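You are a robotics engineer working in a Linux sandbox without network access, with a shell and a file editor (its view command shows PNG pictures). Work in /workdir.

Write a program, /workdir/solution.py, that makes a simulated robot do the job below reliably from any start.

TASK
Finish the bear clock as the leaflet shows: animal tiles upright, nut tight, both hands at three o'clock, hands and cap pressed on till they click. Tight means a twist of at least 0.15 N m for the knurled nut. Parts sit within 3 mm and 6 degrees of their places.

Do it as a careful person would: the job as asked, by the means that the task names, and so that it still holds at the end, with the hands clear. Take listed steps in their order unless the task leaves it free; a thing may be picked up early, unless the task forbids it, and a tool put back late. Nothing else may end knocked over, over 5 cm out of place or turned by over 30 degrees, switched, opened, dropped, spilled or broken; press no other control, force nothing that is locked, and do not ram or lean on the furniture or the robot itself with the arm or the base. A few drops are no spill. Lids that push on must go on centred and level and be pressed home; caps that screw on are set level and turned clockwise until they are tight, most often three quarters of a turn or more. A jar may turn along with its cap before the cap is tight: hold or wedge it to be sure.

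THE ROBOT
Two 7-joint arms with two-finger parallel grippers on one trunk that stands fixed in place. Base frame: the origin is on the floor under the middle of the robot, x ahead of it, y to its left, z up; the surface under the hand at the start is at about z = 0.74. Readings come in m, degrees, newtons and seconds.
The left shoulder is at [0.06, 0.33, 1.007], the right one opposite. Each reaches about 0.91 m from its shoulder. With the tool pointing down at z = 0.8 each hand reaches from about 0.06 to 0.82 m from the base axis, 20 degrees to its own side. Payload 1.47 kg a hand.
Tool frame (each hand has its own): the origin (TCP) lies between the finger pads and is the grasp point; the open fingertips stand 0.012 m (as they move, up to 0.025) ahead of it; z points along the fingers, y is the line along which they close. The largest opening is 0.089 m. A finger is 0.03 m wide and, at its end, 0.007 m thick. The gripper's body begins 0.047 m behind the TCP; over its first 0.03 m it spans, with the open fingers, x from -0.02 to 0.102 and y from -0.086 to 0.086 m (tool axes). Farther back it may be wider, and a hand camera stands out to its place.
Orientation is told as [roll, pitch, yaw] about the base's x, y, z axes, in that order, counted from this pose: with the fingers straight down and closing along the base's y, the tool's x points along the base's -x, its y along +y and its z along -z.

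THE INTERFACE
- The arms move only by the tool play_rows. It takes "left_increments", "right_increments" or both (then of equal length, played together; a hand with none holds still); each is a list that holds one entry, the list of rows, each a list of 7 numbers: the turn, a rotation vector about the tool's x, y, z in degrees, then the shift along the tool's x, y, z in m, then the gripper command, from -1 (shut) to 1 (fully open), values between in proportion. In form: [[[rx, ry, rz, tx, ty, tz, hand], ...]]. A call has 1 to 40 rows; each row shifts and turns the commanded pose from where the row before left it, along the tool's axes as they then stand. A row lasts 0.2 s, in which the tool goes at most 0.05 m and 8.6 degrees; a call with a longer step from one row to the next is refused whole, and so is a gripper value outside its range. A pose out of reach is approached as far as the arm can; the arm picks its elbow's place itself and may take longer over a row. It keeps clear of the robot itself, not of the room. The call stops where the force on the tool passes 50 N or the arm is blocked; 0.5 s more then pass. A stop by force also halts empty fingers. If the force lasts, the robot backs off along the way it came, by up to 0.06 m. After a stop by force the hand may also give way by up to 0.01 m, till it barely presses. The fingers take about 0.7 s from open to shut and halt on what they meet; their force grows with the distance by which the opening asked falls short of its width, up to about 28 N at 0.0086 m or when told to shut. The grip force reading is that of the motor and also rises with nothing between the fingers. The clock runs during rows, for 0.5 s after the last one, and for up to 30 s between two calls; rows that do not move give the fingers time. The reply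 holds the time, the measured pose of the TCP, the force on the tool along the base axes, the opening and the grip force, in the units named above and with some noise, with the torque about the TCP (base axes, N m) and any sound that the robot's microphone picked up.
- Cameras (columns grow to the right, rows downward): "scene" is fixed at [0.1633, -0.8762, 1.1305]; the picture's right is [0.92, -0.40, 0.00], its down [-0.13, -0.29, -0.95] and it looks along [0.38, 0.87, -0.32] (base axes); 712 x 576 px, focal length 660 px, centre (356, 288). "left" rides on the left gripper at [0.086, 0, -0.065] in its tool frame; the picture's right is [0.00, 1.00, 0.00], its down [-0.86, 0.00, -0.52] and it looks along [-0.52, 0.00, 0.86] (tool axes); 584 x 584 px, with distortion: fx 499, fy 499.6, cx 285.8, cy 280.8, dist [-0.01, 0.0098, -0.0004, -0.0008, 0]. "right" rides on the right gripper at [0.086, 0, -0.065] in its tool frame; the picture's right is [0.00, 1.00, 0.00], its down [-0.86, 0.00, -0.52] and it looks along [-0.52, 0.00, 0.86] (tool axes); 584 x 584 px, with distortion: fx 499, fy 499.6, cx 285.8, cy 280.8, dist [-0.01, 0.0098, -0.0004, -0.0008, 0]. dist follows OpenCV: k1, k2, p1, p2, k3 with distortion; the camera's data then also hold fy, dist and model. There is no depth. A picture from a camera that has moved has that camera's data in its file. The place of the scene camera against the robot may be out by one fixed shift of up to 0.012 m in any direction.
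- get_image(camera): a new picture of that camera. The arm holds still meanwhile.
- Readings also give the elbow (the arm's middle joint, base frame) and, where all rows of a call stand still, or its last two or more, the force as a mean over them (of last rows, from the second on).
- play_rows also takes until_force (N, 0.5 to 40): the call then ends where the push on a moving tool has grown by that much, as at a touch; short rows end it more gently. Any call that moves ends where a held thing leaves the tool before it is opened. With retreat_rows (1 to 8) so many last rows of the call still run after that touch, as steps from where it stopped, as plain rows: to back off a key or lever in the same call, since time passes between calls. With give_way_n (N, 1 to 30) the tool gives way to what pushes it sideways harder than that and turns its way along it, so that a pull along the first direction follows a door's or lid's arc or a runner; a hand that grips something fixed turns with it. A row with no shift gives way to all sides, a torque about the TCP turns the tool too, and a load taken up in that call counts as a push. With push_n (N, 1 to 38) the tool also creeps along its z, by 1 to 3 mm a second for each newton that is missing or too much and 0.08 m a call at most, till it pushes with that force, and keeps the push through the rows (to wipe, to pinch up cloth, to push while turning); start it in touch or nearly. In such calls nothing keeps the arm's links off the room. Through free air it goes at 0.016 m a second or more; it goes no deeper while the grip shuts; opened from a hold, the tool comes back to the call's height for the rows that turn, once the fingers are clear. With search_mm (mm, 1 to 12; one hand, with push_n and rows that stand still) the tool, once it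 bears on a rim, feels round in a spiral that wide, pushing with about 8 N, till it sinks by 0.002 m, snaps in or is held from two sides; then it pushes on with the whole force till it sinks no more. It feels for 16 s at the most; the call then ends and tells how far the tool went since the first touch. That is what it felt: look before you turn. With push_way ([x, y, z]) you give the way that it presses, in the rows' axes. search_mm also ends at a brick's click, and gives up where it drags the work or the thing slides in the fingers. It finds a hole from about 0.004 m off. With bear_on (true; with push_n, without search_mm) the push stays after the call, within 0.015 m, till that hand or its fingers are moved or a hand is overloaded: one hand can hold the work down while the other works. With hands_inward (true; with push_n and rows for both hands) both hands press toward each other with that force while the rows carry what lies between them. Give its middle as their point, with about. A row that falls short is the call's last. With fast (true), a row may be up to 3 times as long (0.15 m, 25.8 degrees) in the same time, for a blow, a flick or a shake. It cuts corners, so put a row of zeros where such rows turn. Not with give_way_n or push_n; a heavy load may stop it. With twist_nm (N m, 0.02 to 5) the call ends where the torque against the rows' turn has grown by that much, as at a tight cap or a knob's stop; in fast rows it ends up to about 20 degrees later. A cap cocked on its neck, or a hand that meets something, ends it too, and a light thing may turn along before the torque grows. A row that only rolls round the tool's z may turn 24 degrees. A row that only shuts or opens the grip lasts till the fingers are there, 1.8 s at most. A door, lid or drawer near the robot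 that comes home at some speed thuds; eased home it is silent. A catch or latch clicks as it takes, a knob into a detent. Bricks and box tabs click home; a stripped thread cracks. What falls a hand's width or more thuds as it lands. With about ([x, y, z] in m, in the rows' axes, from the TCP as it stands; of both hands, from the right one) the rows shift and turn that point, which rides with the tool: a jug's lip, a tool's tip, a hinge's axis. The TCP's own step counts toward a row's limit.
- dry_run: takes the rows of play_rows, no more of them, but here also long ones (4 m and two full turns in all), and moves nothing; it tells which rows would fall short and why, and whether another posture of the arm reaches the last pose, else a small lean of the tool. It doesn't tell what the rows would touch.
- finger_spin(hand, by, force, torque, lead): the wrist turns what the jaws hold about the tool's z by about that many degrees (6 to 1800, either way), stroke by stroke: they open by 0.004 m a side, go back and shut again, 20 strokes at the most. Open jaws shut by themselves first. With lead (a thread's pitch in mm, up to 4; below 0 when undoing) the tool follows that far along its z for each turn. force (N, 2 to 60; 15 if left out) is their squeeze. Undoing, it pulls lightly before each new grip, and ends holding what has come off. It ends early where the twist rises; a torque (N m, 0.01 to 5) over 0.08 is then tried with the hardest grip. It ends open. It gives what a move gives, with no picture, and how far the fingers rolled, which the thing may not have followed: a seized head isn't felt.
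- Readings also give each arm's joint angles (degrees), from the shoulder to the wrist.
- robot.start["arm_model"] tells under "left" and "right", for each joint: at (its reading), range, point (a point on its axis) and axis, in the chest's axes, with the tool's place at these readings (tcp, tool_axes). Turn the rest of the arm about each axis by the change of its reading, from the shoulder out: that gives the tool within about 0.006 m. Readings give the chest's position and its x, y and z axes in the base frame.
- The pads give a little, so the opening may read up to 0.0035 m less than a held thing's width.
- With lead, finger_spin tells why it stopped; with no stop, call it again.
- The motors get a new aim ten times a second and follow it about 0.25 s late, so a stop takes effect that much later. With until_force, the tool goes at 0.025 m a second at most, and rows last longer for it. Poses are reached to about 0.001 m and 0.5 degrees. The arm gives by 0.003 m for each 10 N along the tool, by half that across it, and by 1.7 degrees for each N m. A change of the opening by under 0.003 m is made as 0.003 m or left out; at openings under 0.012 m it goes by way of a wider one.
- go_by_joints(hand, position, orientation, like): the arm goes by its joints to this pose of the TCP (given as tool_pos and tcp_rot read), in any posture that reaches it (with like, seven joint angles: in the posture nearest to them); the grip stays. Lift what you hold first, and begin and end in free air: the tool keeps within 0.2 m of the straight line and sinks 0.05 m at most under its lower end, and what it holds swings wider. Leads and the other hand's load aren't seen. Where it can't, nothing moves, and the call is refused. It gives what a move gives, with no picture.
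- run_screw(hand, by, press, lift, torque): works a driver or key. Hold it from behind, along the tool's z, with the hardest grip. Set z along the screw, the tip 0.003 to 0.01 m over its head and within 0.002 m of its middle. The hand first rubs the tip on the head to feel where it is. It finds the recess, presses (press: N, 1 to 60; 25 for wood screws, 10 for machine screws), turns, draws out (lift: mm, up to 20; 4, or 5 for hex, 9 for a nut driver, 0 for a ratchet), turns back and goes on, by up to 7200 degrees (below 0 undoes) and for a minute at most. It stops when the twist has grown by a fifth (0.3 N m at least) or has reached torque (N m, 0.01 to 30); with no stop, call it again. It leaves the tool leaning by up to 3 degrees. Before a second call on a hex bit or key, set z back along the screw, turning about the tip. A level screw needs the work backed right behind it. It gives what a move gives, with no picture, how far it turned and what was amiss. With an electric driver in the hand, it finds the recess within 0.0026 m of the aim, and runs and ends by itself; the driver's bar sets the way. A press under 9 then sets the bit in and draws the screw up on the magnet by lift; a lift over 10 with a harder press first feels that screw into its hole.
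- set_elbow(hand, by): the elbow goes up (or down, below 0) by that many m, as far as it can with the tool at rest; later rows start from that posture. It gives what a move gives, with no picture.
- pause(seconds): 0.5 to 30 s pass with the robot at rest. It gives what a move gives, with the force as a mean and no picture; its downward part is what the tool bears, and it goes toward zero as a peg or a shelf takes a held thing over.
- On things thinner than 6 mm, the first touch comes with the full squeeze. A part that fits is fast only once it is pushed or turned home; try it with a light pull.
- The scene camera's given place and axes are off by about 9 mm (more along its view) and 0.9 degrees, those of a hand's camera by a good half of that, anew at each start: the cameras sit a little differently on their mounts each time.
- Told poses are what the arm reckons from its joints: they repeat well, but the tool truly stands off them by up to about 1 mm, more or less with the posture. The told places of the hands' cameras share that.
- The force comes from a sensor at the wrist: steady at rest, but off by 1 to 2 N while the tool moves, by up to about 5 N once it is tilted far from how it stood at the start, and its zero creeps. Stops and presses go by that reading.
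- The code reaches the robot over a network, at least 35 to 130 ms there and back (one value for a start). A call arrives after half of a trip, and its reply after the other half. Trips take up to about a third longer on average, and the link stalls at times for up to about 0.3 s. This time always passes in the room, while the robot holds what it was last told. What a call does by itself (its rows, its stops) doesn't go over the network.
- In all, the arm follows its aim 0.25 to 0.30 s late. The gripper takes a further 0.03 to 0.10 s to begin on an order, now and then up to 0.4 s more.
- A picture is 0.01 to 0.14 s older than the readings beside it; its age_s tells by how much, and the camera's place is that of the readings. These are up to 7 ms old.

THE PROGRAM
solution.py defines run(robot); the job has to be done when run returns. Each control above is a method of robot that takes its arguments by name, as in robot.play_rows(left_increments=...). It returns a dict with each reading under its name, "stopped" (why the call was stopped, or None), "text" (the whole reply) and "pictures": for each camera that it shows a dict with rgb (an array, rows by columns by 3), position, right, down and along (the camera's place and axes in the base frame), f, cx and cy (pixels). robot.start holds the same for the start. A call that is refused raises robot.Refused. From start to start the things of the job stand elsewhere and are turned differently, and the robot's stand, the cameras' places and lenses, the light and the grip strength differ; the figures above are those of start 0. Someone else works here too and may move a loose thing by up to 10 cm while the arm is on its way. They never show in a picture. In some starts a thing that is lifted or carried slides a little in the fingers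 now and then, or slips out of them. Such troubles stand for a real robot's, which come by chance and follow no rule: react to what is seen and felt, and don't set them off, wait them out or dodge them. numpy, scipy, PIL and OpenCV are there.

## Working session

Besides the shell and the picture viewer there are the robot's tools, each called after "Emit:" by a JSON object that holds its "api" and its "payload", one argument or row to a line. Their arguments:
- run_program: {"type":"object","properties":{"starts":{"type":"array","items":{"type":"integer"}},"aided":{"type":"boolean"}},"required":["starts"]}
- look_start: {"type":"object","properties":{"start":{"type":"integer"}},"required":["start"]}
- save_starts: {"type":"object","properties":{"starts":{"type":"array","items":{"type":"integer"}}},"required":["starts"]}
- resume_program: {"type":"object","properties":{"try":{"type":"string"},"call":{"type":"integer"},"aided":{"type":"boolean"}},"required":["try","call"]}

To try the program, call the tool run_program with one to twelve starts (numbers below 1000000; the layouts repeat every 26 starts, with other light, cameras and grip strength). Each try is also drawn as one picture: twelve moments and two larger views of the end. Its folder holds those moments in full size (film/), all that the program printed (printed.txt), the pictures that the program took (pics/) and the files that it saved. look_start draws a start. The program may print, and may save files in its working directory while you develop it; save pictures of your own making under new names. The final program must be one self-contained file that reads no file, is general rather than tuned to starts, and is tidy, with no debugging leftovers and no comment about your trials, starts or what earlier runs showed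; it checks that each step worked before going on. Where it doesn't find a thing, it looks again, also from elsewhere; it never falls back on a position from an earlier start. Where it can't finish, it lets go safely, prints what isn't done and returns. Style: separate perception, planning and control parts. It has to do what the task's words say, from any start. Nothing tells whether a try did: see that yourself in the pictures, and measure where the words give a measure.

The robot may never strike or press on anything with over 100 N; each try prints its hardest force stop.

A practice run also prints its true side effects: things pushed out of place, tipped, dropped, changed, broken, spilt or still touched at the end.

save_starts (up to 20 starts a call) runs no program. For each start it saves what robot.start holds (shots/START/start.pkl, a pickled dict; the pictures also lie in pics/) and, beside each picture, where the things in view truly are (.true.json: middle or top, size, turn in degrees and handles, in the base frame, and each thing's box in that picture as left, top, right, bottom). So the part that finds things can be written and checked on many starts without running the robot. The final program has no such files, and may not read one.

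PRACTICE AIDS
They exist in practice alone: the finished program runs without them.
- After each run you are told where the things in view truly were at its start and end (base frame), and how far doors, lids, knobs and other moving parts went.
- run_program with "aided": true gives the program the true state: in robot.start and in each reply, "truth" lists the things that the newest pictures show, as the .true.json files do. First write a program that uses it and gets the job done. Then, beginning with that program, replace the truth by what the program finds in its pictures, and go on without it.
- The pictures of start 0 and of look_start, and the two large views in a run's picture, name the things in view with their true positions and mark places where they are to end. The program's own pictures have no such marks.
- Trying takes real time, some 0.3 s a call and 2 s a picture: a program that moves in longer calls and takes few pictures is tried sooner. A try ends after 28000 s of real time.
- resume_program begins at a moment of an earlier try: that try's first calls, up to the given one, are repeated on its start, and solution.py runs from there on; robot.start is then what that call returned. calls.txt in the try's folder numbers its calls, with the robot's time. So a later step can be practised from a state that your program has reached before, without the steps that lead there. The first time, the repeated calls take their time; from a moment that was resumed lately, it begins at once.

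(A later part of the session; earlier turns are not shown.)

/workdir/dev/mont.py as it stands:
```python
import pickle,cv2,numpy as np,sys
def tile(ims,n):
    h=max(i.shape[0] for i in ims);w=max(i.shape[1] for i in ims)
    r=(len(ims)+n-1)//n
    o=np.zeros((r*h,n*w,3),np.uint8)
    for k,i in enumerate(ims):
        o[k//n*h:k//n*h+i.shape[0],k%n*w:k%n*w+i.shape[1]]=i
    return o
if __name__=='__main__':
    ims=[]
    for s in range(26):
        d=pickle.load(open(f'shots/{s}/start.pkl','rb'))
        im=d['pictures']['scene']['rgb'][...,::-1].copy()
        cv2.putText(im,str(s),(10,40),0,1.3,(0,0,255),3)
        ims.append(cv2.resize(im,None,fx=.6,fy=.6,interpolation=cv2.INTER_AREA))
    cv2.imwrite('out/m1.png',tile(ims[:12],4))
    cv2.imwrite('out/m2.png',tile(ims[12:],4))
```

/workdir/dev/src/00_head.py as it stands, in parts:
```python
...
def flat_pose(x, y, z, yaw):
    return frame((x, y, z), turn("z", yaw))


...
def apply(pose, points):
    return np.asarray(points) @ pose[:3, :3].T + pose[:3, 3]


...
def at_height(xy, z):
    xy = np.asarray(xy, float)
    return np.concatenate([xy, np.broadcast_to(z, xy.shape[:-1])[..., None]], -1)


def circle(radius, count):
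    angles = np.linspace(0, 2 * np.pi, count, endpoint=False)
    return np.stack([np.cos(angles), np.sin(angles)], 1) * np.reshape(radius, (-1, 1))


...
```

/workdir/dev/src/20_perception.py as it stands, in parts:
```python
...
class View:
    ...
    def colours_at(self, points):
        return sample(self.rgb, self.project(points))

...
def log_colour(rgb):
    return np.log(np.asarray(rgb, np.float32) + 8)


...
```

```bash
cd /workdir; cat dev/src/00_head.py dev/src/10_models.py
```

```text
"""Assemble the bear clock as its leaflet shows.

Order of work: rosette, knurled nut, animal tiles, flower tiles, short hand, long hand, cap.
The file has five sections: geometry, models, perception, planning, and control.
Poses are 4x4 matrices in the base frame, lengths are in metres and angles in degrees.
"""
from collections import namedtuple
from dataclasses import dataclass
from functools import lru_cache

import cv2
import numpy as np
from scipy.ndimage import gaussian_filter1d
from scipy.optimize import least_squares
from scipy.spatial.transform import Rotation

MM = 0.001


class Trouble(Exception):
    """A step did not work; the message says what was seen or felt."""


# ======================================================================================
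# Geometry
# ======================================================================================

def frame(position=(0, 0, 0), rotation=np.eye(3)):
    pose = np.eye(4)
    pose[:3, :3] = rotation
    pose[:3, 3] = position
    return pose


def turn(axis, degrees):
    return Rotation.from_euler(axis, degrees, degrees=True).as_matrix()


def flat_pose(x, y, z, yaw):
    return frame((x, y, z), turn("z", yaw))


def nudge(delta):
    """Pose from a shift and a rotation vector (radians)."""
    return frame(delta[:3], Rotation.from_rotvec(delta[3:]).as_matrix())


def inverse(pose):
    return frame(-pose[:3, :3].T @ pose[:3, 3], pose[:3, :3].T)


def apply(pose, points):
    return np.asarray(points) @ pose[:3, :3].T + pose[:3, 3]


def shifted(pose, x=0.0, y=0.0, z=0.0):
    return frame(pose[:3, 3] + (x, y, z), pose[:3, :3])


def yaw_of(pose):
    return float(np.degrees(np.arctan2(pose[1, 0], pose[0, 0])))


def lean_of(pose):
    return float(np.degrees(np.arccos(np.clip(pose[2, 2], -1, 1))))


def wrap(degrees, period=360.0):
    return (degrees + period / 2) % period - period / 2


def gap_between(a, b):
    """Distance of two poses seen from above."""
    return float(np.linalg.norm(a[:2, 3] - b[:2, 3]))


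def angle_between(a, b):
    return float(np.degrees(Rotation.from_matrix(a[:3, :3].T @ b[:3, :3]).magnitude()))


def unit(vectors):
    return vectors / np.maximum(np.linalg.norm(vectors, axis=-1, keepdims=True), 1e-12)


def at_height(xy, z):
    xy = np.asarray(xy, float)
    return np.concatenate([xy, np.broadcast_to(z, xy.shape[:-1])[..., None]], -1)


def circle(radius, count):
    angles = np.linspace(0, 2 * np.pi, count, endpoint=False)
    return np.stack([np.cos(angles), np.sin(angles)], 1) * np.reshape(radius, (-1, 1))


def grid(xs, ys):
    return np.stack(np.meshgrid(xs, ys, indexing="ij"), -1)


def resample(polygon, count):
    """Evenly spaced points on a closed polygon, and the direction of travel at each."""
    steps = np.roll(polygon, -1, 0) - polygon
    lengths = np.linalg.norm(steps, axis=1)
    ends = np.cumsum(lengths)
    along = (np.arange(count) + 0.5) * ends[-1] / count
    side = np.searchsorted(ends, along)
    share = 1 - (ends[side] - along) / lengths[side]
    return polygon[side] + steps[side] * share[:, None], unit(steps[side])


Box = namedtuple("Box", "pose low high")


def hidden_by(boxes, eye, points):
    """Which points have one of the boxes between them and the eye."""
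    hidden = np.zeros(points.shape[:-1], bool)
    for box in boxes:
        local = inverse(box.pose)
        start = apply(local, eye)
        way = apply(local, points) - start
        way[np.abs(way) < 1e-9] = 1e-9
        first, second = (np.array(box.low) - start) / way, (np.array(box.high) - start) / way
        enter, leave = np.minimum(first, second).max(-1), np.maximum(first, second).min(-1)
        hidden |= (enter < leave) & (enter < 1) & (leave > 0)
    return hidden


# ======================================================================================
# Models: the kit, its surroundings and the gripper
# ======================================================================================

TABLE_Z = 0.740

# The clock's frame lies in the middle of its top face, with x toward 12 o'clock.
CLOCK_HEIGHT = 0.030
CLOCK_RADIUS = 0.134
DIAL_RADIUS = 0.0799
DIAL_HEIGHT = 0.0004
POCKET_RING = 0.105
POCKET_HALF = 0.0153
POCKET_DEPTH = 0.005
SPINDLE_HEIGHT = 0.048
EARS = np.array([[0.108, 0.098], [0.108, -0.098]])
EAR_RADIUS = 0.025
NUMERALS = MM * np.array([                       # centres of the ink of 1 to 12
    (54.81, -31.91), (31.64, -55.28), (-0.10, -64.40), (-32.12, -55.96), (-55.23, -31.67), (-64.16, 0.36),
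    (-53.70, 31.97), (-32.06, 55.65), (0.25, 63.96), (31.88, 54.90), (55.00, 32.07), (63.71, -0.35)])

# The leaflet's frame lies under the middle of its lower edge, with x away from the robot.
LEAFLET_HALF_WIDTH = 0.210
LEAFLET_HEIGHT = 0.265
LEAFLET_SLOPE = 0.56                             # how far it leans back per unit of height

# The free part of the table around the clock, up to the walls and the neighbouring kit.
ROOM_AHEAD, ROOM_BEHIND, ROOM_LEFT, ROOM_RIGHT = 0.39, 0.39, 0.62, 0.57


def pocket_centre(hour):
    angle = np.radians(30 * hour)
    return POCKET_RING * np.array([np.cos(angle), -np.sin(angle)])


@dataclass(frozen=True)
class Kind:
    """A kind of part. Its frame lies in the middle of its foot; x is the picture's up or the hand's tip."""
    name: str
    shape: str
    colour: tuple
    width: float                                 # between the pads
    height: float
    symmetry: float                              # degrees after which it looks the same; 0 if round
    marks: tuple = ()                            # ellipses on a tile: x, y, z, half axes (mm), turn, colour
    hole: float = 0.0                            # radius
    blade: float = 0.0                           # from a hand's hub to its tip

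    @property
    def radius(self):
        return self.width * {"tile": 0.65, "rosette": 0.55}.get(self.shape, 0.52)


def both_sides(x, y, z, along, across, angle, colour):
    return (x, y, z, along, across, angle, colour), (x, -y, z, along, across, -angle, colour)


WHITE, BLACK, RED, ORANGE, CREAM = (225, 222, 220), (48, 44, 52), (215, 45, 65), (215, 140, 45), (205, 195, 175)
FLOWER = (*both_sides(4.2, 4.2, 13.3, 4.5, 3.1, 45, WHITE), *both_sides(-4.2, 4.2, 13.3, 4.5, 3.1, -45, WHITE),
          (0, 0, 13.8, 2.4, 2.4, 0, ORANGE))
HEN_FACE = (*both_sides(8.3, 4.1, 13.3, 3.6, 2.4, 20, RED), (9.2, 0, 13.3, 4.0, 2.3, 0, RED),
            *both_sides(-1.1, 5.4, 13.3, 1.7, 1.4, 0, BLACK), *both_sides(-8.1, 1.2, 13.3, 2.3, 1.3, 0, RED),
            *both_sides(-6.1, 9.9, 13.3, 3.8, 2.4, -20, CREAM), (-3.5, 0, 13.3, 2.3, 2.9, 0, ORANGE))
COW_FACE = (*both_sides(7.1, 10.0, 13.3, 4.4, 2.9, 50, BLACK), *both_sides(9.7, 3.4, 13.3, 2.3, 1.3, 10, CREAM),
            *both_sides(0.5, 4.6, 13.3, 1.4, 1.2, 0, BLACK), (-6.4, 0, 13.3, 3.8, 7.2, 0, (220, 195, 195)),
            *both_sides(-6.0, 2.65, 13.8, 0.7, 0.65, 0, (110, 80, 80)))
PIGLET_FACE = (*both_sides(7.7, 8.9, 13.3, 3.8, 3.3, 0, (228, 215, 222)), (7.7, 0, 13.3, 1.5, 2.8, 0, (220, 125, 150)),
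               *both_sides(-0.3, 6.0, 13.3, 1.4, 1.2, 0, BLACK), (-5.3, 0, 13.3, 3.1, 4.3, 0, (205, 115, 140)),
               *both_sides(-5.8, 1.7, 13.8, 1.0, 0.7, 0, (140, 65, 80)))
PANDA_FACE = (*both_sides(-0.2, 8.4, 13.3, 4.1, 3.1, -60, BLACK), (-3.7, 0, 13.3, 1.4, 1.9, 0, BLACK),
              (7.4, 0, 13.3, 1.5, 1.1, 0, BLACK), *both_sides(6.9, 3.0, 13.3, 1.1, 1.1, 0, BLACK),
              *both_sides(0.0, 7.6, 13.8, 0.8, 0.8, 0, WHITE))


def tile_kind(name, colour, marks):
    return Kind(name, "tile", colour, 0.029, 0.013, 90 if marks is FLOWER else 360, marks)


HEN = tile_kind("hen tile", WHITE, HEN_FACE)
COW = tile_kind("cow tile", WHITE, COW_FACE)
PIGLET = tile_kind("piglet tile", (222, 182, 202), PIGLET_FACE)
PANDA = tile_kind("panda tile", WHITE, PANDA_FACE)
PINK = tile_kind("pink flower tile", (222, 125, 162), FLOWER)
YELLOW = tile_kind("yellow flower tile", (212, 180, 65), FLOWER)
BLUE = tile_kind("blue flower tile", (80, 135, 205), FLOWER)
GREEN = tile_kind("green flower tile", (88, 165, 108), FLOWER)
ROSETTE = Kind("rosette", "rosette", (225, 152, 178), 0.040, 0.009, 45, hole=0.0047)
NUT = Kind("knurled nut", "nut", (135, 100, 30), 0.024, 0.012, 30, hole=0.0044)
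SHORT_HAND = Kind("short hand", "hand", (45, 65, 135), 0.016, 0.010, 360, hole=0.00315, blade=0.050)
LONG_HAND = Kind("long hand", "hand", (170, 45, 48), 0.016, 0.010, 360, hole=0.0024, blade=0.074)
CAP = Kind("cap", "cap", (200, 165, 45), 0.014, 0.012, 0)
TILES = (HEN, COW, PIGLET, PANDA, PINK, YELLOW, BLUE, GREEN)
FITTINGS = (ROSETTE, LONG_HAND, SHORT_HAND, NUT, CAP)

Step = namedtuple("Step", "kind seat")           # the seat is the part's pose in the clock's frame


def in_pocket(kind, hour):
    return Step(kind, flat_pose(*pocket_centre(hour), -POCKET_DEPTH, 0))


def on_spindle(kind, height, yaw=0):
    return Step(kind, flat_pose(0, 0, height, yaw))


LEAFLET_STEPS = (
    on_spindle(ROSETTE, 0.0), on_spindle(NUT, 0.009),
    in_pocket(PANDA, 9), in_pocket(COW, 3), in_pocket(HEN, 12), in_pocket(PIGLET, 6),
    in_pocket(PINK, 1), in_pocket(YELLOW, 2), in_pocket(BLUE, 4), in_pocket(GREEN, 5),
    in_pocket(PINK, 7), in_pocket(YELLOW, 8), in_pocket(BLUE, 10), in_pocket(GREEN, 11),
    on_spindle(SHORT_HAND, 0.022, -90), on_spindle(LONG_HAND, 0.0325), on_spindle(CAP, 0.043))

# Contours are points with tangents that run anticlockwise round the thing, as the eye sees it.
Contour = namedtuple("Contour", "points tangents")


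def joined(*contours):
    return Contour(np.concatenate([c.points for c in contours]), np.concatenate([c.tangents for c in contours]))


def selected(contour, keep):
    return Contour(contour.points[keep], contour.tangents[keep])


def flat_contour(polygon, z, count):
    points, tangents = resample(polygon, count)
    return Contour(at_height(points, z), at_height(tangents, 0))


def prism_contours(polygon, height, count, eye):
    """The outline of an upright prism, and the near rim of its top."""
    top = flat_contour(polygon, height, count)
    facing = np.cross(top.tangents, eye - top.points)[:, 2] < 0
    outline = Contour(np.where(facing[:, None], top.points * (1, 1, 0), top.points), top.tangents)
    return outline, selected(top, facing)


def convex_outline(cloud, count, eye):
    rays = unit(cloud - eye)
    along = unit(rays.mean(0))
    across = unit(np.cross(along, (0.31, 0.83, 0.46)))
    picture = np.stack([rays @ across, rays @ np.cross(across, along)], 1) / (rays @ along)[:, None]
    return Contour(*resample(cloud[cv2.convexHull(picture.astype(np.float32), returnPoints=False)[:, 0]], count))


@lru_cache(None)
def tile_cloud(half=0.0145, corner=0.0045, edge=0.0025, height=0.013):
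    around = circle(1, 32) @ turn("z", 360 / 64)[:2, :2]
    rings = []
    for angle in np.radians(np.linspace(0, 90, 6)):
        ring = np.sign(around) * (half - corner) + around * (corner - edge * (1 - np.cos(angle)))
        rise = edge * (1 - np.sin(angle))
        rings += [at_height(ring, rise), at_height(ring, height - rise)]
    return np.concatenate(rings)


CAP_PROFILE = ((7.0, 0.0), (7.0, 9.0), (5.5, 10.5), (3.0, 11.6), (0.5, 12.0))
CAP_CLOUD = MM * np.concatenate([at_height(circle(r, 36), z) for r, z in CAP_PROFILE])


def footprint(kind):
    """Outline of the rosette, the nut or a hand's hub, seen from above."""
    angles = np.linspace(0, 2 * np.pi, 192, endpoint=False)
    if kind is ROSETTE:
        return circle(0.0192 + 0.0025 * np.cos(4 * angles) ** 4, 192)
    if kind is NUT:
        return circle(0.0112 + 0.0015 * np.cos(6 * angles) ** 4, 192)
    return circle(kind.width / 2, 192)


def blade_outline(kind):
    shoulder = kind.blade - 0.0135
    return np.array([(0.0075, -0.0036), (shoulder, -0.0057), (kind.blade, 0), (shoulder, 0.0057), (0.0075, 0.0036)])


def mark_outline(mark):
    x, y, _, along, across, angle, _ = mark
    return MM * ((circle(1, 24) * (along, across)) @ turn("z", angle)[:2, :2].T + (x, y))


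def covered_by_mark(points, mark):
    x, y, _, along, across, angle, _ = mark
    local = (points[:, :2] / MM - (x, y)) @ turn("z", angle)[:2, :2]
    return np.hypot(local[:, 0] / (along + 0.5), local[:, 1] / (across + 0.5)) < 1


@lru_cache(None)
def face_contour(marks):
    """The free edges of the larger marks on a tile."""
    marks = [mark for mark in marks if min(mark[3:5]) > 1.0]
    contours = []
    for mark in marks:
        contour = flat_contour(mark_outline(mark), mark[2] * MM, int(4 + 2 * (mark[3] + mark[4])))
        for other in marks:
            if other is not mark:
                contour = selected(contour, ~covered_by_mark(contour.points, other))
        contours.append(contour)
    return joined(*contours)


def behind_hub(kind, eye, points):
    hidden = np.zeros(len(points), bool)
    for z in np.linspace(0.002, kind.height, 5):
        crossing = points + (eye - points) * ((z - points[:, 2]) / (eye[2] - points[:, 2]))[:, None]
        hidden |= np.linalg.norm(crossing[:, :2], axis=1) < kind.width / 2 + MM
    return hidden


def part_contours(kind, eye):
    """A part's outline and the edges inside it, for an eye given in the part's frame."""
    if kind.shape == "tile":
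        return convex_outline(tile_cloud(), 72, eye), face_contour(kind.marks)
    if kind.shape == "cap":
        outline = convex_outline(CAP_CLOUD, 60, eye)
        return outline, selected(outline, slice(0))
    outline, rim = prism_contours(footprint(kind), kind.height, 48 if kind.blade else 96, eye)
    hole = flat_contour(circle(kind.hole, 32), kind.height, 24)
    if kind.blade:
        blade, _ = prism_contours(blade_outline(kind), 0.002, 70, eye)
        root = (outline.points[:, 0] > 0) & (np.abs(outline.points[:, 1]) < 0.005) & (outline.points[:, 2] < MM)
        outline = joined(selected(outline, ~root), selected(blade, ~behind_hub(kind, eye, blade.points)))
    return outline, joined(rim, hole)


def part_boxes(kind, pose, margin=0.0015):
    half = (kind.width / 2 if kind.shape == "tile" else kind.radius) + margin
    boxes = [Box(pose, (-half, -half, 0), (half, half, kind.height + margin))]
    if kind.blade:
        boxes.append(Box(pose, (0, -0.006 - margin, 0), (kind.blade + margin, 0.006 + margin, 0.002 + margin)))
    return boxes


FULL_OPENING = 0.089
PAD_HALF_WIDTH = 0.015


def fingertip_reach(opening):
    """How far the fingertips stand ahead of the TCP."""
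    return float(np.interp(opening, (0, 0.018, 0.029, 0.036, 0.0446, 0.067, 0.089),
                           (0.0245, 0.025, 0.0248, 0.0244, 0.0236, 0.0193, 0.0122)))


def finger_boxes(tool, opening, margin=0.0012):
    tip, inner = fingertip_reach(opening), opening / 2 - margin
    boxes = []
    for half, thick, front, back in ((0.015, 0.007, 0, 0.042), (0.010, 0.014, 0.008, 0.045), (0.014, 0.045, 0.040, 0.08)):
        for near, far in ((inner, inner + thick + 2 * margin), (-inner - thick - 2 * margin, -inner)):
            boxes.append(Box(tool, (-half - margin, near, tip - back), (half + margin, far, tip - front + margin)))
    return boxes
```

```bash
cd /workdir; cat dev/src/20_perception.py; cat dev/common.py dev/t10.py
```

```text
# ======================================================================================
# Perception
# ======================================================================================

Sighting = namedtuple("Sighting", "kind pose quality")
Matches = namedtuple("Matches", "points normals pixels weights")


class View:
    """One picture of a hand camera, with the camera's pose and what blocks its sight."""

    def __init__(self, picture, mount, tool, opening):
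        self.rgb = np.asarray(picture["rgb"], np.float32)
        self.told = camera_pose(picture)
        self.pose = self.told @ mount
        self.eye = self.pose[:3, 3]
        self.tool = tool
        self.fingers = finger_boxes(tool, opening)
        self.focal = np.array([picture["f"], picture.get("fy", picture["f"])], float)
        self.centre = np.array([picture["cx"], picture["cy"]], float)
        self.distortion = np.array(picture.get("dist", np.zeros(5)), float)

    def project(self, points):
        local = (points - self.eye) @ self.pose[:3, :3]
        depth = np.maximum(local[..., 2], 1e-3)
        x, y = np.clip(local[..., 0] / depth, -2, 2), np.clip(local[..., 1] / depth, -2, 2)
        k1, k2, p1, p2, k3 = self.distortion
        r2 = np.minimum(x * x + y * y, 1.5)
        radial = 1 + r2 * (k1 + r2 * (k2 + r2 * k3))
        return self.centre + self.focal * np.stack([x * radial + 2 * p1 * x * y + p2 * (r2 + 2 * x * x),
                                                    y * radial + 2 * p2 * x * y + p1 * (r2 + 2 * y * y)], -1)

    def sees(self, points, blockers=(), border=4):
        pixels = self.project(points)
        inside = ((pixels > border) & (pixels < np.array(self.rgb.shape[1::-1]) - 1 - border)).all(-1)
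        return inside & ~hidden_by([*self.fingers, *blockers], self.eye, points)

    def colours_at(self, points):
        return sample(self.rgb, self.project(points))

    def pixels_per_metre(self, point):
        return self.focal[0] / max((point - self.eye) @ self.pose[:3, 2], 0.02)

    def trace(self, contour, pose):
        """Pixels of a contour and its outward normals in the picture."""
        pixels = self.project(apply(pose, contour.points))
        along = unit(self.project(apply(pose, contour.points + 1e-4 * contour.tangents)) - pixels)
        return pixels, np.stack([-along[:, 1], along[:, 0]], 1)


def camera_pose(picture):
    axes = np.array([picture["right"], picture["down"], picture["along"]], float).T
    return frame(picture["position"], Rotation.from_matrix(axes).as_matrix())


def sample(image, pixels):
    """Interpolated values of an image at an array of pixels."""
    shape = pixels.shape[:-1]
    flat = pixels.reshape(-1, 2).astype(np.float32)
    count = len(flat)
    flat = np.concatenate([flat, np.zeros((-count % 512 + 512, 2), np.float32)]).reshape(-1, 512, 2)
    values = cv2.remap(image, flat, None, cv2.INTER_LINEAR, borderMode=cv2.BORDER_REPLICATE)
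    return values.reshape(-1, *image.shape[2:])[:count].reshape(*shape, *image.shape[2:])


def log_colour(rgb):
    return np.log(np.asarray(rgb, np.float32) + 8)


def chroma(logs):
    return np.stack([logs[..., 0] - logs[..., 1], logs[..., 2] - logs[..., 1]], -1)


# ---- Fitting a model's edges to a picture ---------------------------------------------

def match_edges(view, contour, pose, reach, blockers=()):
    """For each visible contour point, the clearest edge within `reach` pixels along its normal."""
    contour = selected(contour, view.sees(apply(pose, contour.points), blockers))
    pixels, normals = view.trace(contour, pose)
    steps = np.arange(-2 * (int(reach) + 3), 2 * (int(reach) + 3) + 1) / 2
    line = pixels[:, None] + normals[:, None] * steps[:, None]
    aside = (normals[:, ::-1] * (1, -1))[:, None]
    profile = sum(sample(view.rgb, line + k * aside) for k in (-1, 0, 1)) / 3
    slope = np.linalg.norm(gaussian_filter1d(profile, 1.6, axis=1, order=1), axis=2)
    contrast = slope / (gaussian_filter1d(profile.mean(2), 4, axis=1) + 25)
    peaks = np.zeros_like(slope)
    peaks[:, 1:-1] = (slope[:, 1:-1] >= slope[:, :-2]) & (slope[:, 1:-1] > slope[:, 2:])
    merit = peaks * np.sqrt(contrast) * np.exp(-0.5 * (steps / reach) ** 2) * (np.abs(steps) <= reach + 0.5)
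    best = np.clip(merit.argmax(1), 1, len(steps) - 2)
    rows = np.arange(len(best))
    before, top, after = slope[rows, best - 1], slope[rows, best], slope[rows, best + 1]
    offset = steps[best] + 0.25 * (before - after) / np.minimum(before - 2 * top + after, -1e-6)
    weights = np.clip((contrast[rows, best] - 0.008) / 0.025, 0, 1) * (merit[rows, best] > 0)
    return Matches(contour.points, normals, pixels + normals * np.clip(offset, -reach - 1, reach + 1)[:, None], weights)


def align(view, guess, match, spread, reaches):
    """The pose near `guess` that best explains the matches, and the share of them that agree with it.

    `spread` tells how far the guess may be off: three shifts (mm) and three turns (degrees) in its own axes.
    """
    spread = np.concatenate([MM * np.array(spread[:3]), np.radians(spread[3:])])
    delta = np.zeros(6)
    for reach in reaches:
        found = match(guess @ nudge(delta), reach)
        if len(found.points) < 12:
            return guess, 0.0

        def misfit(d):
            return ((view.project(apply(guess @ nudge(d), found.points)) - found.pixels) * found.normals).sum(1)

        error = misfit(delta)
        slopes = np.stack([(misfit(delta + 1e-5 * axis) - error) / 1e-5 for axis in np.eye(6)], 1)
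        for _ in range(5):
            weighted = slopes.T * (found.weights / (1 + (error / (0.5 * reach)) ** 2) ** 2)
            step = -np.linalg.solve(weighted @ slopes + np.diag(spread ** -2), weighted @ error + delta / spread ** 2)
            delta = delta + step
            error = error + slopes @ step
    return guess @ nudge(delta), float(np.mean(np.minimum(found.weights, 1) * (np.abs(error) < 1.0)))


# ---- The clock ------------------------------------------------------------------------

def spot_clock(view):
    """Rough pose of the clock from its wooden ring, pale dial and ears, or None."""
    cell = 0.002
    xy = grid(np.arange(0.25, 1.05, cell), np.arange(-0.45, 0.45, cell))
    points = at_height(xy, TABLE_Z + CLOCK_HEIGHT)
    tint = chroma(log_colour(view.colours_at(points)))
    seen = view.sees(points)
    tint -= np.median(tint[seen & (np.linalg.norm(tint, axis=-1) < 0.25)], 0)
    wood = (((tint[..., 0] > 0.12) & (tint[..., 1] < -0.10)) * 2.0 - 1) * seen
    radius = np.linalg.norm(grid(*[np.arange(-75, 76) * cell] * 2), axis=-1)
    pattern = np.select([radius < DIAL_RADIUS, radius < CLOCK_RADIUS, radius < 0.15], [-1.0, 1.0, -1.0])
    score = cv2.filter2D(wood, -1, pattern / np.abs(pattern).sum(), borderType=cv2.BORDER_CONSTANT)
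    if score.max() < 0.5:
        return None
    centre = points[np.unravel_index(score.argmax(), score.shape)]
    poses = [flat_pose(*centre, yaw) for yaw in np.arange(-180.0, 180.0)]
    ear_rims = at_height((EARS[:, None] + circle(0.018, 12)).reshape(-1, 2), 0)
    ears = [sample(wood.T.astype(np.float32), (apply(pose, ear_rims)[:, :2] - xy[0, 0]) / cell).mean() for pose in poses]
    ink = at_height((NUMERALS[:, None] + circle(0.0025, 8)).reshape(-1, 2), 0)
    darkness = np.array([-log_colour(view.colours_at(apply(pose, ink))).mean() for pose in poses])
    return poses[int(np.argmax(gaussian_filter1d(np.array(ears), 4, mode="wrap") + 3 * darkness))]


def match_numerals(view, pose, blockers):
    """The centre of the ink of each numeral that is wholly in sight."""
    patch = grid(*[np.arange(-0.0125, 0.0126, 0.0003)] * 2).reshape(-1, 2)
    patch = patch[np.linalg.norm(patch, axis=1) < 0.0125]
    rim = np.linalg.norm(patch, axis=1) > 0.0115
    basis = at_height(patch, 1.0)
    points, pixels = [], []
    for centre in at_height(NUMERALS, DIAL_HEIGHT):
        area = apply(pose, centre + at_height(patch, 0))
        if not view.sees(area[rim][::8], blockers, border=1).all():
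            continue
        grey = view.colours_at(area).mean(1)
        paper = grey > 0.85 * np.percentile(grey, 70)
        grey = grey / (basis @ np.linalg.lstsq(basis[paper], grey[paper], rcond=None)[0])
        ink = np.clip(0.85 - grey, 0, None)
        if grey[rim].min() > 0.75 and ink.mean() > 0.01:
            points += [centre] * 2
            pixels += [view.project(ink @ area / ink.sum())] * 2
    count = len(points)
    return Matches(np.reshape(points, (-1, 3)), np.tile(np.eye(2), (count // 2, 1)), np.reshape(pixels, (-1, 2)),
                   np.full(count, 12.0))


def clock_contour():
    square = np.array([(1, -1), (1, 1), (-1, 1), (-1, -1)]) * POCKET_HALF
    pockets = [flat_contour(pocket_centre(hour) + square, 0, 24) for hour in range(12)]
    return joined(flat_contour(circle(DIAL_RADIUS, 360), DIAL_HEIGHT, 120), *pockets)


CLOCK_CONTOUR = clock_contour()


def fit_clock(view, guess, blockers, rough=False):
    """The clock's exact pose in this view, or None. `rough` allows for a poor guess and camera pose."""
    scale = view.pixels_per_metre(guess[:3, 3]) * MM

    def match(pose, reach):
        edges = match_edges(view, CLOCK_CONTOUR, pose, reach, blockers)
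        return Matches(*map(np.concatenate, zip(edges, match_numerals(view, pose, blockers))))

    if rough:
        guess, _ = align(view, guess, lambda pose, reach: match_edges(
            view, selected(CLOCK_CONTOUR, slice(120)), pose, reach, blockers),
            (8, 8, 4, 0.3, 0.3, 1), (10 * scale, 5 * scale))
        pose, quality = align(view, guess, match, (4, 4, 5, 1, 1, 2), (4 * scale, 2 * scale, 3, 2, 1.5))
    else:
        pose, quality = align(view, guess, match, (1.5, 1.5, 0.7, 0.1, 0.1, 0.3), (2 * scale, 3, 1.5))
    return pose if quality > 0.45 else None


def calibrate(shots):
    """How the camera sits on its mount, and the clock's pose, from (told camera pose, clock in the camera) pairs."""
    probe = at_height(circle(0.1, 4), 0)

    def unpack(x):
        return nudge(x[:6]), flat_pose(x[6], x[7], x[8], np.degrees(x[9]))

    def misfit(x):
        mount, clock = unpack(x)
        errors = [apply(told @ mount @ seen, probe) - apply(clock, probe) for told, seen in shots]
        priors = [x[:3] / 0.005, x[3:6] / 0.01, [(x[8] - TABLE_Z - CLOCK_HEIGHT) / 0.0003]]
        return np.concatenate([np.ravel(errors) / 0.0004, *priors])

    first = shots[0][0] @ shots[0][1]
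    result = least_squares(misfit, np.r_[np.zeros(6), first[:3, 3], np.radians(yaw_of(first))], x_scale=1e-3)
    return (*unpack(result.x), float(np.abs(result.fun[:-7]).max() * 0.0004))


# ---- The leaflet ----------------------------------------------------------------------

def find_leaflet(views, clock):
    """The leaflet's pose from the step in brightness at its lower edge and its sides, or None."""
    blockers = [Box(clock, (-0.135, -0.135, -CLOCK_HEIGHT), (0.135, 0.135, 0.002))]

    def on_sheet(y, z):
        return np.stack(np.broadcast_arrays(LEAFLET_SLOPE * (z - 0.005), y, z), -1)

    def best_of(poses, inside, outside):
        inner, outer = (np.array([apply(pose, points) for pose in poses]) for points in (inside, outside))
        total, count = np.zeros(len(poses)), np.zeros(len(poses))
        for view in views:
            seen = view.sees(inner, blockers) & view.sees(outer, blockers)
            step = (log_colour(view.colours_at(inner)) - log_colour(view.colours_at(outer))).mean(-1)
            total += (np.clip(step, -0.3, 0.3) * seen).sum(1)
            count += seen.sum(1)
        score = total / (count + 10)
        return poses[int(score.argmax())] if score.max() > 0.12 else None

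    x0, y0 = clock[:2, 3]
    across = np.linspace(-0.19, 0.19, 30)
    poses = [flat_pose(x0 + ahead, y0, TABLE_Z, yaw)
             for ahead in np.arange(0.13, 0.28, 0.002) for yaw in np.arange(-15, 15.1, 0.75)]
    edge = best_of(poses, on_sheet(across, 0.008), on_sheet(across, 0.0) - (0.004, 0, 0))
    if edge is None:
        return None
    side, z = np.repeat([1, -1], 12), np.tile(np.linspace(0.015, 0.12, 12), 2)
    poses = [edge @ frame((0, y, 0)) for y in np.arange(-0.16, 0.16, 0.002)]
    return best_of(poses, on_sheet(side * (LEAFLET_HALF_WIDTH - 0.004), z), on_sheet(side * (LEAFLET_HALF_WIDTH + 0.005), z))


# ---- The parts ------------------------------------------------------------------------

TABLE_TINT = np.array([-0.04, 0.08], np.float32)
FACE_CELL = 0.00075
FACE_GRID = grid(*[np.arange(-18, 19) * FACE_CELL] * 2)
FACE_MASK = np.linalg.norm(FACE_GRID, axis=-1) < 0.0132


def likeness(tint, kind):
    """From 0 to 1, how well tints (taken against the table's) agree with a kind's colour."""
    own = chroma(log_colour(kind.colour)) - TABLE_TINT
    along = tint @ own / (own @ own)
    aside = np.abs(tint @ (own[::-1] * (1, -1))) / (own @ own)
    return np.clip((along - 0.2 - 1.5 * aside) / 0.25, 0, 1).astype(np.float32)


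def normalised(patches):
    """Face patches as unit vectors, without their mean colour and the slope of the light."""
    basis = np.linalg.qr(at_height(FACE_GRID[FACE_MASK], 1.0))[0].astype(np.float32)
    patches = patches - (patches @ basis) @ basis.T
    return unit(patches.reshape(len(patches), -1))


@lru_cache(None)
def face_patterns():
    """Every tile's face at every tenth degree: the labels (kind, yaw) and the normalised patches."""
    labels, patches = [], []
    for kind in TILES:
        canvas = np.full((300, 300, 3), kind.colour, np.float32)
        for mark in kind.marks:
            cv2.fillPoly(canvas, [np.round(mark_outline(mark) * 1e4 + 150).astype(np.int32)], mark[-1])
        canvas = cv2.GaussianBlur(canvas, None, 7)
        for yaw in range(0, int(kind.symmetry), 10):
            labels.append((kind, yaw))
            patches.append(log_colour(sample(canvas, FACE_GRID[FACE_MASK] @ turn("z", yaw)[:2, :2] * 1e4 + 150)).T)
    return labels, normalised(np.array(patches))


def read_face(view, place, reach=8):
    """The tile whose face best matches the picture near a place (the pose of a foot)."""
    size = FACE_GRID.shape[0]
    xy = grid(*[np.arange(-(size // 2) - reach, size // 2 + reach + 1) * FACE_CELL] * 2)
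    blur = max(0.3, 0.5 * FACE_CELL * view.pixels_per_metre(place[:3, 3]))
    pixels = view.project(apply(place, at_height(xy, 0.0133)))
    logs = log_colour(sample(cv2.GaussianBlur(view.rgb, None, blur), pixels))
    windows = np.lib.stride_tricks.sliding_window_view(logs, (size, size), axis=(0, 1))[..., FACE_MASK]
    labels, patterns = face_patterns()
    scores = normalised(windows.reshape(-1, *windows.shape[2:])) @ patterns.T
    spot, label = np.unravel_index(scores.argmax(), scores.shape)
    x, y = (np.array(divmod(spot, 2 * reach + 1)) - reach) * FACE_CELL
    kind, yaw = labels[label]
    return Sighting(kind, place @ flat_pose(x, y, 0, yaw), float(scores.max()))


def search_outline(view, mask, kind, place, reach):
    """The pose near a place at which a part's outline best encloses its colour in `mask`."""
    best = Sighting(kind, place, -1.0)
    shifts = at_height(grid(*[np.arange(-reach, reach + 1e-6, 0.0012)] * 2).reshape(-1, 2), 0)
    moved = view.project(apply(place, shifts)) - view.project(place[:3, 3])
    band = 0.0016 * view.pixels_per_metre(place[:3, 3])
    for yaw in np.arange(0, max(kind.symmetry, 1), 4):
        pose = place @ flat_pose(0, 0, 0, yaw) @ frame((-0.4 * kind.blade, 0, 0))
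        outline, _ = part_contours(kind, apply(inverse(pose), view.eye))
        pixels, normals = view.trace(outline, pose)
        pixels = pixels + moved[:, None]
        scores = (sample(mask, pixels - band * normals) - sample(mask, pixels + band * normals)).mean(1)
        if scores.max() > best.quality:
            best = Sighting(kind, shifted(pose, *(place[:3, :3] @ shifts[scores.argmax()])), float(scores.max()))
    return best


def fit_part(view, kind, guess, spread, blockers=(), reach=0.0015):
    """A part's exact pose near a guess, with the share of its edges that were found."""
    def match(pose, pixels):
        return match_edges(view, joined(*part_contours(kind, apply(inverse(pose), view.eye))), pose, pixels, blockers)

    first = max(2.5, reach * view.pixels_per_metre(guess[:3, 3]))
    return Sighting(kind, *align(view, guess, match, spread, np.geomspace(first, 1.5, 4)))


RESTING = (3, 3, 0.2, 0.1, 0.1, 8)               # spread of a part that lies on a known surface


def peaks_of(image, size, least):
    smooth = cv2.GaussianBlur(cv2.blur(image, (size, size)), None, 2)
    spots = np.argwhere((smooth >= cv2.dilate(smooth, np.ones((size, size)))) & (smooth > least))
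    kept = []
    for spot in spots:
        if all(np.linalg.norm(spot - other) > size for other in kept):
            kept.append(spot)
    return [tuple(spot) for spot in kept]


def find_parts(view, xs, ys, free):
    """All parts that lie on the table within the ranges xs, ys. `free` tells which points show bare table."""
    cell = 0.0015
    points = at_height(grid(np.arange(*xs, cell), np.arange(*ys, cell)), TABLE_Z + 0.009)
    seen = view.sees(points) & free(points)
    if seen.sum() < 400:
        return []
    logs = log_colour(cv2.GaussianBlur(view.rgb, None, 0.7))
    top = sample(logs, view.project(points))
    table = np.median(top[seen], 0)
    top = np.where(seen[..., None], top, table)
    light = cv2.medianBlur(np.clip(40 * top.mean(-1), 0, 255).astype(np.uint8), 41) / 40
    tint = chroma(top - table)
    striking = np.maximum(np.clip((np.linalg.norm(tint, axis=-1) - 0.15) / 0.1, 0, 1),
                          np.clip((top.mean(-1) - light - 0.12) / 0.15, 0, 1)).astype(np.float32)
    found = []

    def accept(sighting):
        sighting = fit_part(view, sighting.kind, sighting.pose, RESTING)
        outline = apply(sighting.pose, part_contours(sighting.kind, apply(inverse(sighting.pose), view.eye))[0].points)
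        if sighting.quality > 0.4 and view.sees(outline).mean() > 0.85:
            found.append(sighting)

    def unclaimed(point):
        return not any(hidden_by(part_boxes(s.kind, s.pose), view.eye, point[None])[0] for s in found)

    for spot in peaks_of(striking, 15, 0.45):
        face = read_face(view, frame(toward_eye(view, points[spot], TABLE_Z + 0.011) * (1, 1, 0) + (0, 0, TABLE_Z)))
        if face.quality > 0.6 and unclaimed(points[spot]):
            accept(face)
    for kind in FITTINGS:
        mask = likeness(chroma(logs - table), kind)
        size = int((0.6 * kind.blade or kind.width) / cell) | 1
        for spot in peaks_of(likeness(tint, kind), size, 0.1 if kind.blade else 0.4):
            if unclaimed(points[spot]):
                middle = toward_eye(view, points[spot], TABLE_Z + (0.003 if kind.blade else kind.height / 2))
                place = frame((*middle[:2], TABLE_Z))
                outline = search_outline(view, mask, kind, place, 0.004 + 0.25 * kind.blade)
                if outline.quality > 0.55:
                    accept(outline)
    return found


def toward_eye(view, point, z):
    """The point at height z on the line of sight through a point."""
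    return point + (view.eye - point) * (z - point[2]) / (view.eye[2] - point[2])


import sys,glob,json,pickle,time,os
sys.path.insert(0,'/workdir/dev')
import numpy as np,cv2
from mont import tile
np.set_printoptions(precision=2,suppress=True,linewidth=200)
def source(upto='99'):
    return ''.join(open(f).read() for f in sorted(glob.glob('/workdir/dev/src/*.py')) if os.path.basename(f)[:2]<=upto)
def load(upto='99'):
    import types
    m=types.ModuleType('sol'); sys.modules['sol']=m; open('/tmp/sol_dev.py','w').write(source(upto)); exec(compile(source(upto),'/tmp/sol_dev.py','exec'),m.__dict__); return m
def tool_of(S,read,h):
    return S.frame(read[h+'_tool_pos'],S.Rotation.from_euler('xyz',read[h+'_tcp_rot'],degrees=True).as_matrix()@np.diag([-1.,1,-1]))
def draw(S,im,view,kind,pose,col=(0,255,0),sc=1):
    c=S.joined(*S.part_contours(kind,S.apply(S.inverse(pose),view.eye)))
    for u in view.project(S.apply(pose,c.points)):
        cv2.circle(im,tuple(np.round(((u+.5)*sc-.5)*16).astype(int)),8,col,-1,cv2.LINE_AA,4)
from common import *
S=load('20')
P=pickle.load(open('runs/005_start0/cal0.pkl','rb'))[:18]
P=[p for i,p in enumerate(P) if i not in(4,13)]
mounts={}
for h in('left','right'):
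    shots=[];clock=None
    for p in P:
        if p['hand']!=h: continue
        v=S.View(p,np.eye(4),tool_of(S,p['read'],h),.089); t=time.time()
        g=S.spot_clock(v); t1=time.time()-t
        if clock is None: clock=g
        f=S.fit_clock(v,g if g is not None else clock,[],rough=True)
        print(h,None if g is None else (g[:2,3]*1e3,round(S.yaw_of(g))),None if f is None else f[:3,3]*1e3,round(t1,2),round(time.time()-t,2))
        if f is not None: shots.append((v.told,S.inverse(v.pose)@f))
    for sub in (shots,[shots[i] for i in(0,3,4,5)]):
        m,c,e=S.calibrate(sub); print(m[:3,3]*1e3,S.Rotation.from_matrix(m[:3,:3]).as_rotvec(degrees=True),c[:3,3]*1e3,S.yaw_of(c),e*1e3)
    mounts[h]=S.calibrate(shots)[0]
pickle.dump(mounts,open('out/mounts0.pkl','wb'))
```

```bash
cd /workdir; python - <<'E'
import re
p='dev/src/20_perception.py'; s=open(p).read()
a=s.index("    poses = [flat_pose(*centre, yaw) for yaw in np.arange(-180.0, 180.0)]")
b=s.index("def match_numerals")
s=s[:a]+'''    poses = [flat_pose(*centre, yaw) for yaw in np.arange(-15, 15, 0.5)]
    ink = at_height((NUMERALS[:, None] + circle(0.0025, 8)).reshape(-1, 2), 0)
    return min(poses, key=lambda pose: log_colour(view.colours_at(apply(pose, ink))).mean())


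'''+s[b:]
s=s.replace('"""Rough pose of the clock from its wooden ring, pale dial and ears, or None."""','"""Rough pose of the clock from its wooden ring and pale dial, or None. Its 12 is the far numeral."""')
open(p,'w').write(s)
E
python dev/t10.py; cat dev/kin0.py dev/lib0.py dev/e6.py dev/mont.py
```

```text
left (array([632.,   6.]), 2) [633.85   5.59 764.42] 0.18 0.27
left (array([632.,   6.]), -2) [634.42   6.64 764.46] 0.16 0.24
left (array([632.,   8.]), -2) [632.39   6.49 764.58] 0.15 0.24
left (array([632.,  10.]), 2) [631.75   6.95 764.32] 0.15 0.24
left (array([630.,   6.]), 0) [631.59   6.48 764.61] 0.15 0.23
left (array([634.,   4.]), -2) [635.42   7.   764.64] 0.15 0.23
left (array([622.,   4.]), -2) [636.29   6.76 764.93] 0.15 0.23
left None [636.52   6.97 765.3 ] 0.15 0.22
[ 0.29  0.82 -5.13] [-0.35  0.52  0.18] [633.54   8.78 770.05] 0.09067623785440371 0.2717185015590987
[ 0.25  0.88 -5.08] [-0.34  0.55  0.1 ] [633.59   8.82 769.99] 0.17023091703180646 0.17037085326365892
right (array([640.,   8.]), 2) [640.19   7.38 767.43] 0.16 0.24
right (array([638.,   6.]), 4) [639.9    6.54 767.38] 0.15 0.23
right (array([638.,  10.]), -2) [639.31  11.77 767.68] 0.15 0.24
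right (array([638.,  12.]), -2) [638.36  13.55 767.55] 0.15 0.24
right (array([638.,  10.]), 2) [639.21  11.32 766.79] 0.15 0.24
right (array([638.,   4.]), -2) [637.81   4.06 767.77] 0.15 0.23
right (array([640.,   8.]), 2) [640.44   6.72 769.57] 0.15 0.23
right (array([640.,   8.]), -4) [640.16   6.6  769.7 ] 0.15 0.23
[ 4.34 -3.57 -5.45] [ 0.14 -0.55 -0.02] [633.52   8.92 769.94] 0.012983023045422766 0.28144361806366897
[ 4.49 -3.73 -5.54] [ 0.13 -0.58  0.04] [633.43   8.94 770.  ] -0.05633448943124634 0.1744275196432915
class Kinematics:
    def __init__(self, model, chest):
        self.zero=np.radians(model['at']); self.limits=np.array(model['range'])
        self.points=np.array(model['point'])+chest
        ax=np.array(model['axis'],float); self.axes=ax/np.linalg.norm(ax,axis=1)[:,None]
        self.tcp=np.array(model['tcp'])+chest; self.frame=np.array(model['tool_axes']).T
    def forward(self,q):
        q=np.atleast_2d(q); n=len(q); R=np.tile(np.eye(3),(n,1,1)); t=np.zeros((n,3)); pts=[]; axs=[]
        for i in range(7):
            pts.append(R@self.points[i]+t); axs.append(R@self.axes[i])
            Ri=Rot.from_rotvec(np.outer(q[:,i]-self.zero[i],self.axes[i])).as_matrix()
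            R=R@Ri; t=pts[-1]-R@self.points[i]
        return R@self.tcp+t,R@self.frame,np.stack(pts,1),np.stack(axs,1)
    def inverse(self,p,R):
        p=np.atleast_2d(p); R=np.reshape(R,(-1,3,3)); n=len(p)
        w=p-.247*R[:,:,2]-self.points[0]
        q=np.tile(np.radians([0,20,0,100,0,75,0.]),(n,1)); q[:,0]=np.arctan2(w[:,1],w[:,0])*self.axes[0,2]
        _,R1,_,ax=self.forward(q); M=R1.transpose(0,2,1)@R
        q[:,6]=np.arctan2(M[:,1,0]-M[:,0,1],M[:,0,0]+M[:,1,1])*np.sum(ax[:,6]*R1[:,:,2],1)
        free=[0,1,3,4,5,6]
        for _ in range(25):
            p1,R1,pts,ax=self.forward(q)
            e=np.concatenate([p-p1,.3*Rot.from_matrix(R@R1.transpose(0,2,1)).as_rotvec()],1)
            J=np.concatenate([np.cross(ax,p1[:,None]-pts),.3*ax],2)[:,free]
            dq=np.linalg.solve(J@J.transpose(0,2,1)+1e-4*np.eye(6),J@e[...,None])[...,0]
            q[:,free]+=dq*np.minimum(1,.5/np.abs(dq).max(1,keepdims=True).clip(1e-9))
            q[:,3]=np.maximum(q[:,3],np.radians(25))
        q=(np.degrees(q)+180)%360-180
        return q,np.linalg.norm(e,axis=1)
import numpy as np, cv2, pickle, time
from scipy.spatial.transform import Rotation as Rot
R0=np.diag([-1.,1.,-1.])
def rpy2R(r): return Rot.from_euler('xyz',r,degrees=True).as_matrix()@R0
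def Rz(d): return Rot.from_euler('z',d,degrees=True).as_matrix()
def Ry(d): return Rot.from_euler('y',d,degrees=True).as_matrix()
def Rx(d): return Rot.from_euler('x',d,degrees=True).as_matrix()
class Bot:
    def __init__(s,robot):
        s.r=robot; s.last=robot.start; s.grip={'left':1.,'right':1.}
    def pose(s,h): return np.array(s.last[h+'_tool_pos']),rpy2R(s.last[h+'_tcp_rot'])
    def rows(s,h,p,R,step=.045,ang=8,grip=None,start=None):
        p0,Ra=start or s.pose(h); p=np.array(p,float)
        rv=Rot.from_matrix(Ra.T@R).as_rotvec()
        n=max(1,int(np.ceil(max(np.linalg.norm(p-p0)/step,np.degrees(np.linalg.norm(rv))/ang))))
        g=s.grip[h] if grip is None else grip
        out=[]
        for i in range(n):
            Ri=Ra@Rot.from_rotvec(rv*i/n).as_matrix()
            out.append([*np.degrees(rv/n),*(Ri.T@(p-p0)/n),g])
        return [[float(v) for v in r] for r in out]
    def play(s,h,rows,**k):
        for i in range(0,len(rows),40):
            s.last=s.r.play_rows(**{h+'_increments':[rows[i:i+40]]},**k)
        s.grip[h]=rows[-1][6]
        return s.last
    def move(s,h,p,R,step=.045,ang=8,grip=None,**k):
        return s.play(h,s.rows(h,p,R,step,ang,grip),**k)
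    def show(s,h,tag=''):
        l=s.last
        print(tag,l['t'],l[h+'_tool_pos'],l[h+'_tcp_rot'],'F',l[h+'_force'],'M',l[h+'_moment'],'w',l[h+'_width'],l[h+'_finger_force'],'J',l[h+'_joint angles'],l['stopped'])
class Bot2(Bot):
    def __init__(s,robot):
        super().__init__(robot); s.f=open('log.txt','w',buffering=1); s.pics=[]
        s.K={h:Kinematics(MODEL0[h],np.array([0,0,1.007])) for h in('left','right')}
    def gj(s,h,p,R):
        q,e=s.K[h].inverse(np.array(p,float),R)
        s.last=s.r.go_by_joints(hand=h,position=[float(v) for v in p],orientation=Rot.from_matrix(R@R0).as_euler('xyz',degrees=True).tolist(),like=q[0].tolist())
    def log(s,h,tag=''):
        l=s.last; print(tag,l[h+'_tool_pos'],l[h+'_tcp_rot'],'F',l[h+'_force'],'M',l[h+'_moment'],'w',l[h+'_width'],l[h+'_finger_force'],(l['stopped'] or '')[:70],{k:v for k,v in l.items() if not k.startswith(('left_','right_','chest','left j','right j')) and k not in('t','text','stopped','truth','pictures')} or '',file=s.f)
    def snap(s,h,tag=''):
        r=s.r.get_image(camera=h); p=dict(r['pictures'][h]); p['hand']=h; p['tag']=tag; p['truth']=r.get('truth'); p['read']={k:v for k,v in s.last.items() if k not in('pictures','truth')}; s.pics.append(p); return p
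    def save(s): pickle.dump(s.pics,open('pics.pkl','wb'))
    def jaw(s,h,w): s.play(h,[[0,0,0,0,0,0,float(np.clip(w/.0445-1,-1,1))]])
def ori(psi,tilt=0): return Rz(psi)@Ry(-tilt)@np.diag([1.,-1,-1])
def tip(w): return float(np.interp(w,[0,.018,.029,.036,.0446,.067,.089],[.0245,.025,.0248,.0244,.0236,.0193,.0122]))
def run(robot):
    print(list(robot.start.keys())[-8:])
    b=Bot2(robot); C=np.array([.6336,.009]); h='left'; b.grip['left']=-.2
    def pick(h,xy,psi,w,clear):
        z=.74+tip(w)+clear; R=ori(psi)
        b.jaw(h,w+.012); b.gj(h,[*xy,.87],R); b.move(h,[*xy,z+.004],R,step=.02); b.move(h,[*xy,z],R); b.jaw(h,0); b.log(h,'grip'); z=b.pose(h)[0][2]
        b.move(h,[*xy,.87],R,step=.02); return z-.74
    p,R=b.pose(h); b.move(h,p+[0,0,.07],R)
    dz=pick(h,[.5084,.2552],4,.029,.006)
    P=C+.105*np.array([-.5,.866]); R=ori(0); b.move(h,[*P,.87],R)
    for off in ([0,0],[.001,0],[.002,0],[.003,0],[0,.002],[0,-.002],[-.002,0]):
        b.move(h,[*(P+off),.774+dz],R); b.move(h,[*(P+off),.758+dz],R,step=.002,until_force=4); b.log(h,f'{off} {b.pose(h)[0][2]-dz:.4f} {b.pose(h)[0][:2]-P}')
        if off in([0,0],[.002,0]): b.snap(h,'in')
    b.jaw(h,.04); b.move(h,[*P,.83],R,step=.02); b.snap(h,'after')
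    b.move(h,[*P,.9],R); b.gj(h,[.35,.35,1.0],ori(-90))
    h='right'
    for xy,a,psi,seat in(([.5566,-.4096],119,-90,.791),([.5999,-.3369],173,0,.8015)):
        dz=pick(h,xy,a,.016,.0025); b.snap(h,'held')
        R=ori(psi); b.gj(h,[*C,.87],R); b.move(h,[*C,.822+dz],R); b.log(h,'over'); b.snap(h,'over')
        b.move(h,[*C,seat-.002+dz],R,step=.002,until_force=3); b.log(h,f'down {b.pose(h)[0][2]-dz:.4f}'); b.snap(h,'down')
        for F in (8,15,25):
            b.play(h,[[0,0,0,0,0,0,-1]]*6,push_n=F); b.log(h,f'push {F} {b.pose(h)[0][2]-dz:.4f}')
        b.snap(h,'pushed')
        b.jaw(h,.028); b.move(h,[*C,.87],R,step=.02); b.snap(h,'after')
    b.save()
import pickle,cv2,numpy as np,sys
def tile(ims,n):
    h=max(i.shape[0] for i in ims);w=max(i.shape[1] for i in ims)
    r=(len(ims)+n-1)//n
    o=np.zeros((r*h,n*w,3),np.uint8)
    for k,i in enumerate(ims):
        o[k//n*h:k//n*h+i.shape[0],k%n*w:k%n*w+i.shape[1]]=i
    return o
if __name__=='__main__':
    ims=[]
    for s in range(26):
        d=pickle.load(open(f'shots/{s}/start.pkl','rb'))
        im=d['pictures']['scene']['rgb'][...,::-1].copy()
        cv2.putText(im,str(s),(10,40),0,1.3,(0,0,255),3)
        ims.append(cv2.resize(im,None,fx=.6,fy=.6,interpolation=cv2.INTER_AREA))
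    cv2.imwrite('out/m1.png',tile(ims[:12],4))
    cv2.imwrite('out/m2.png',tile(ims[12:],4))
```

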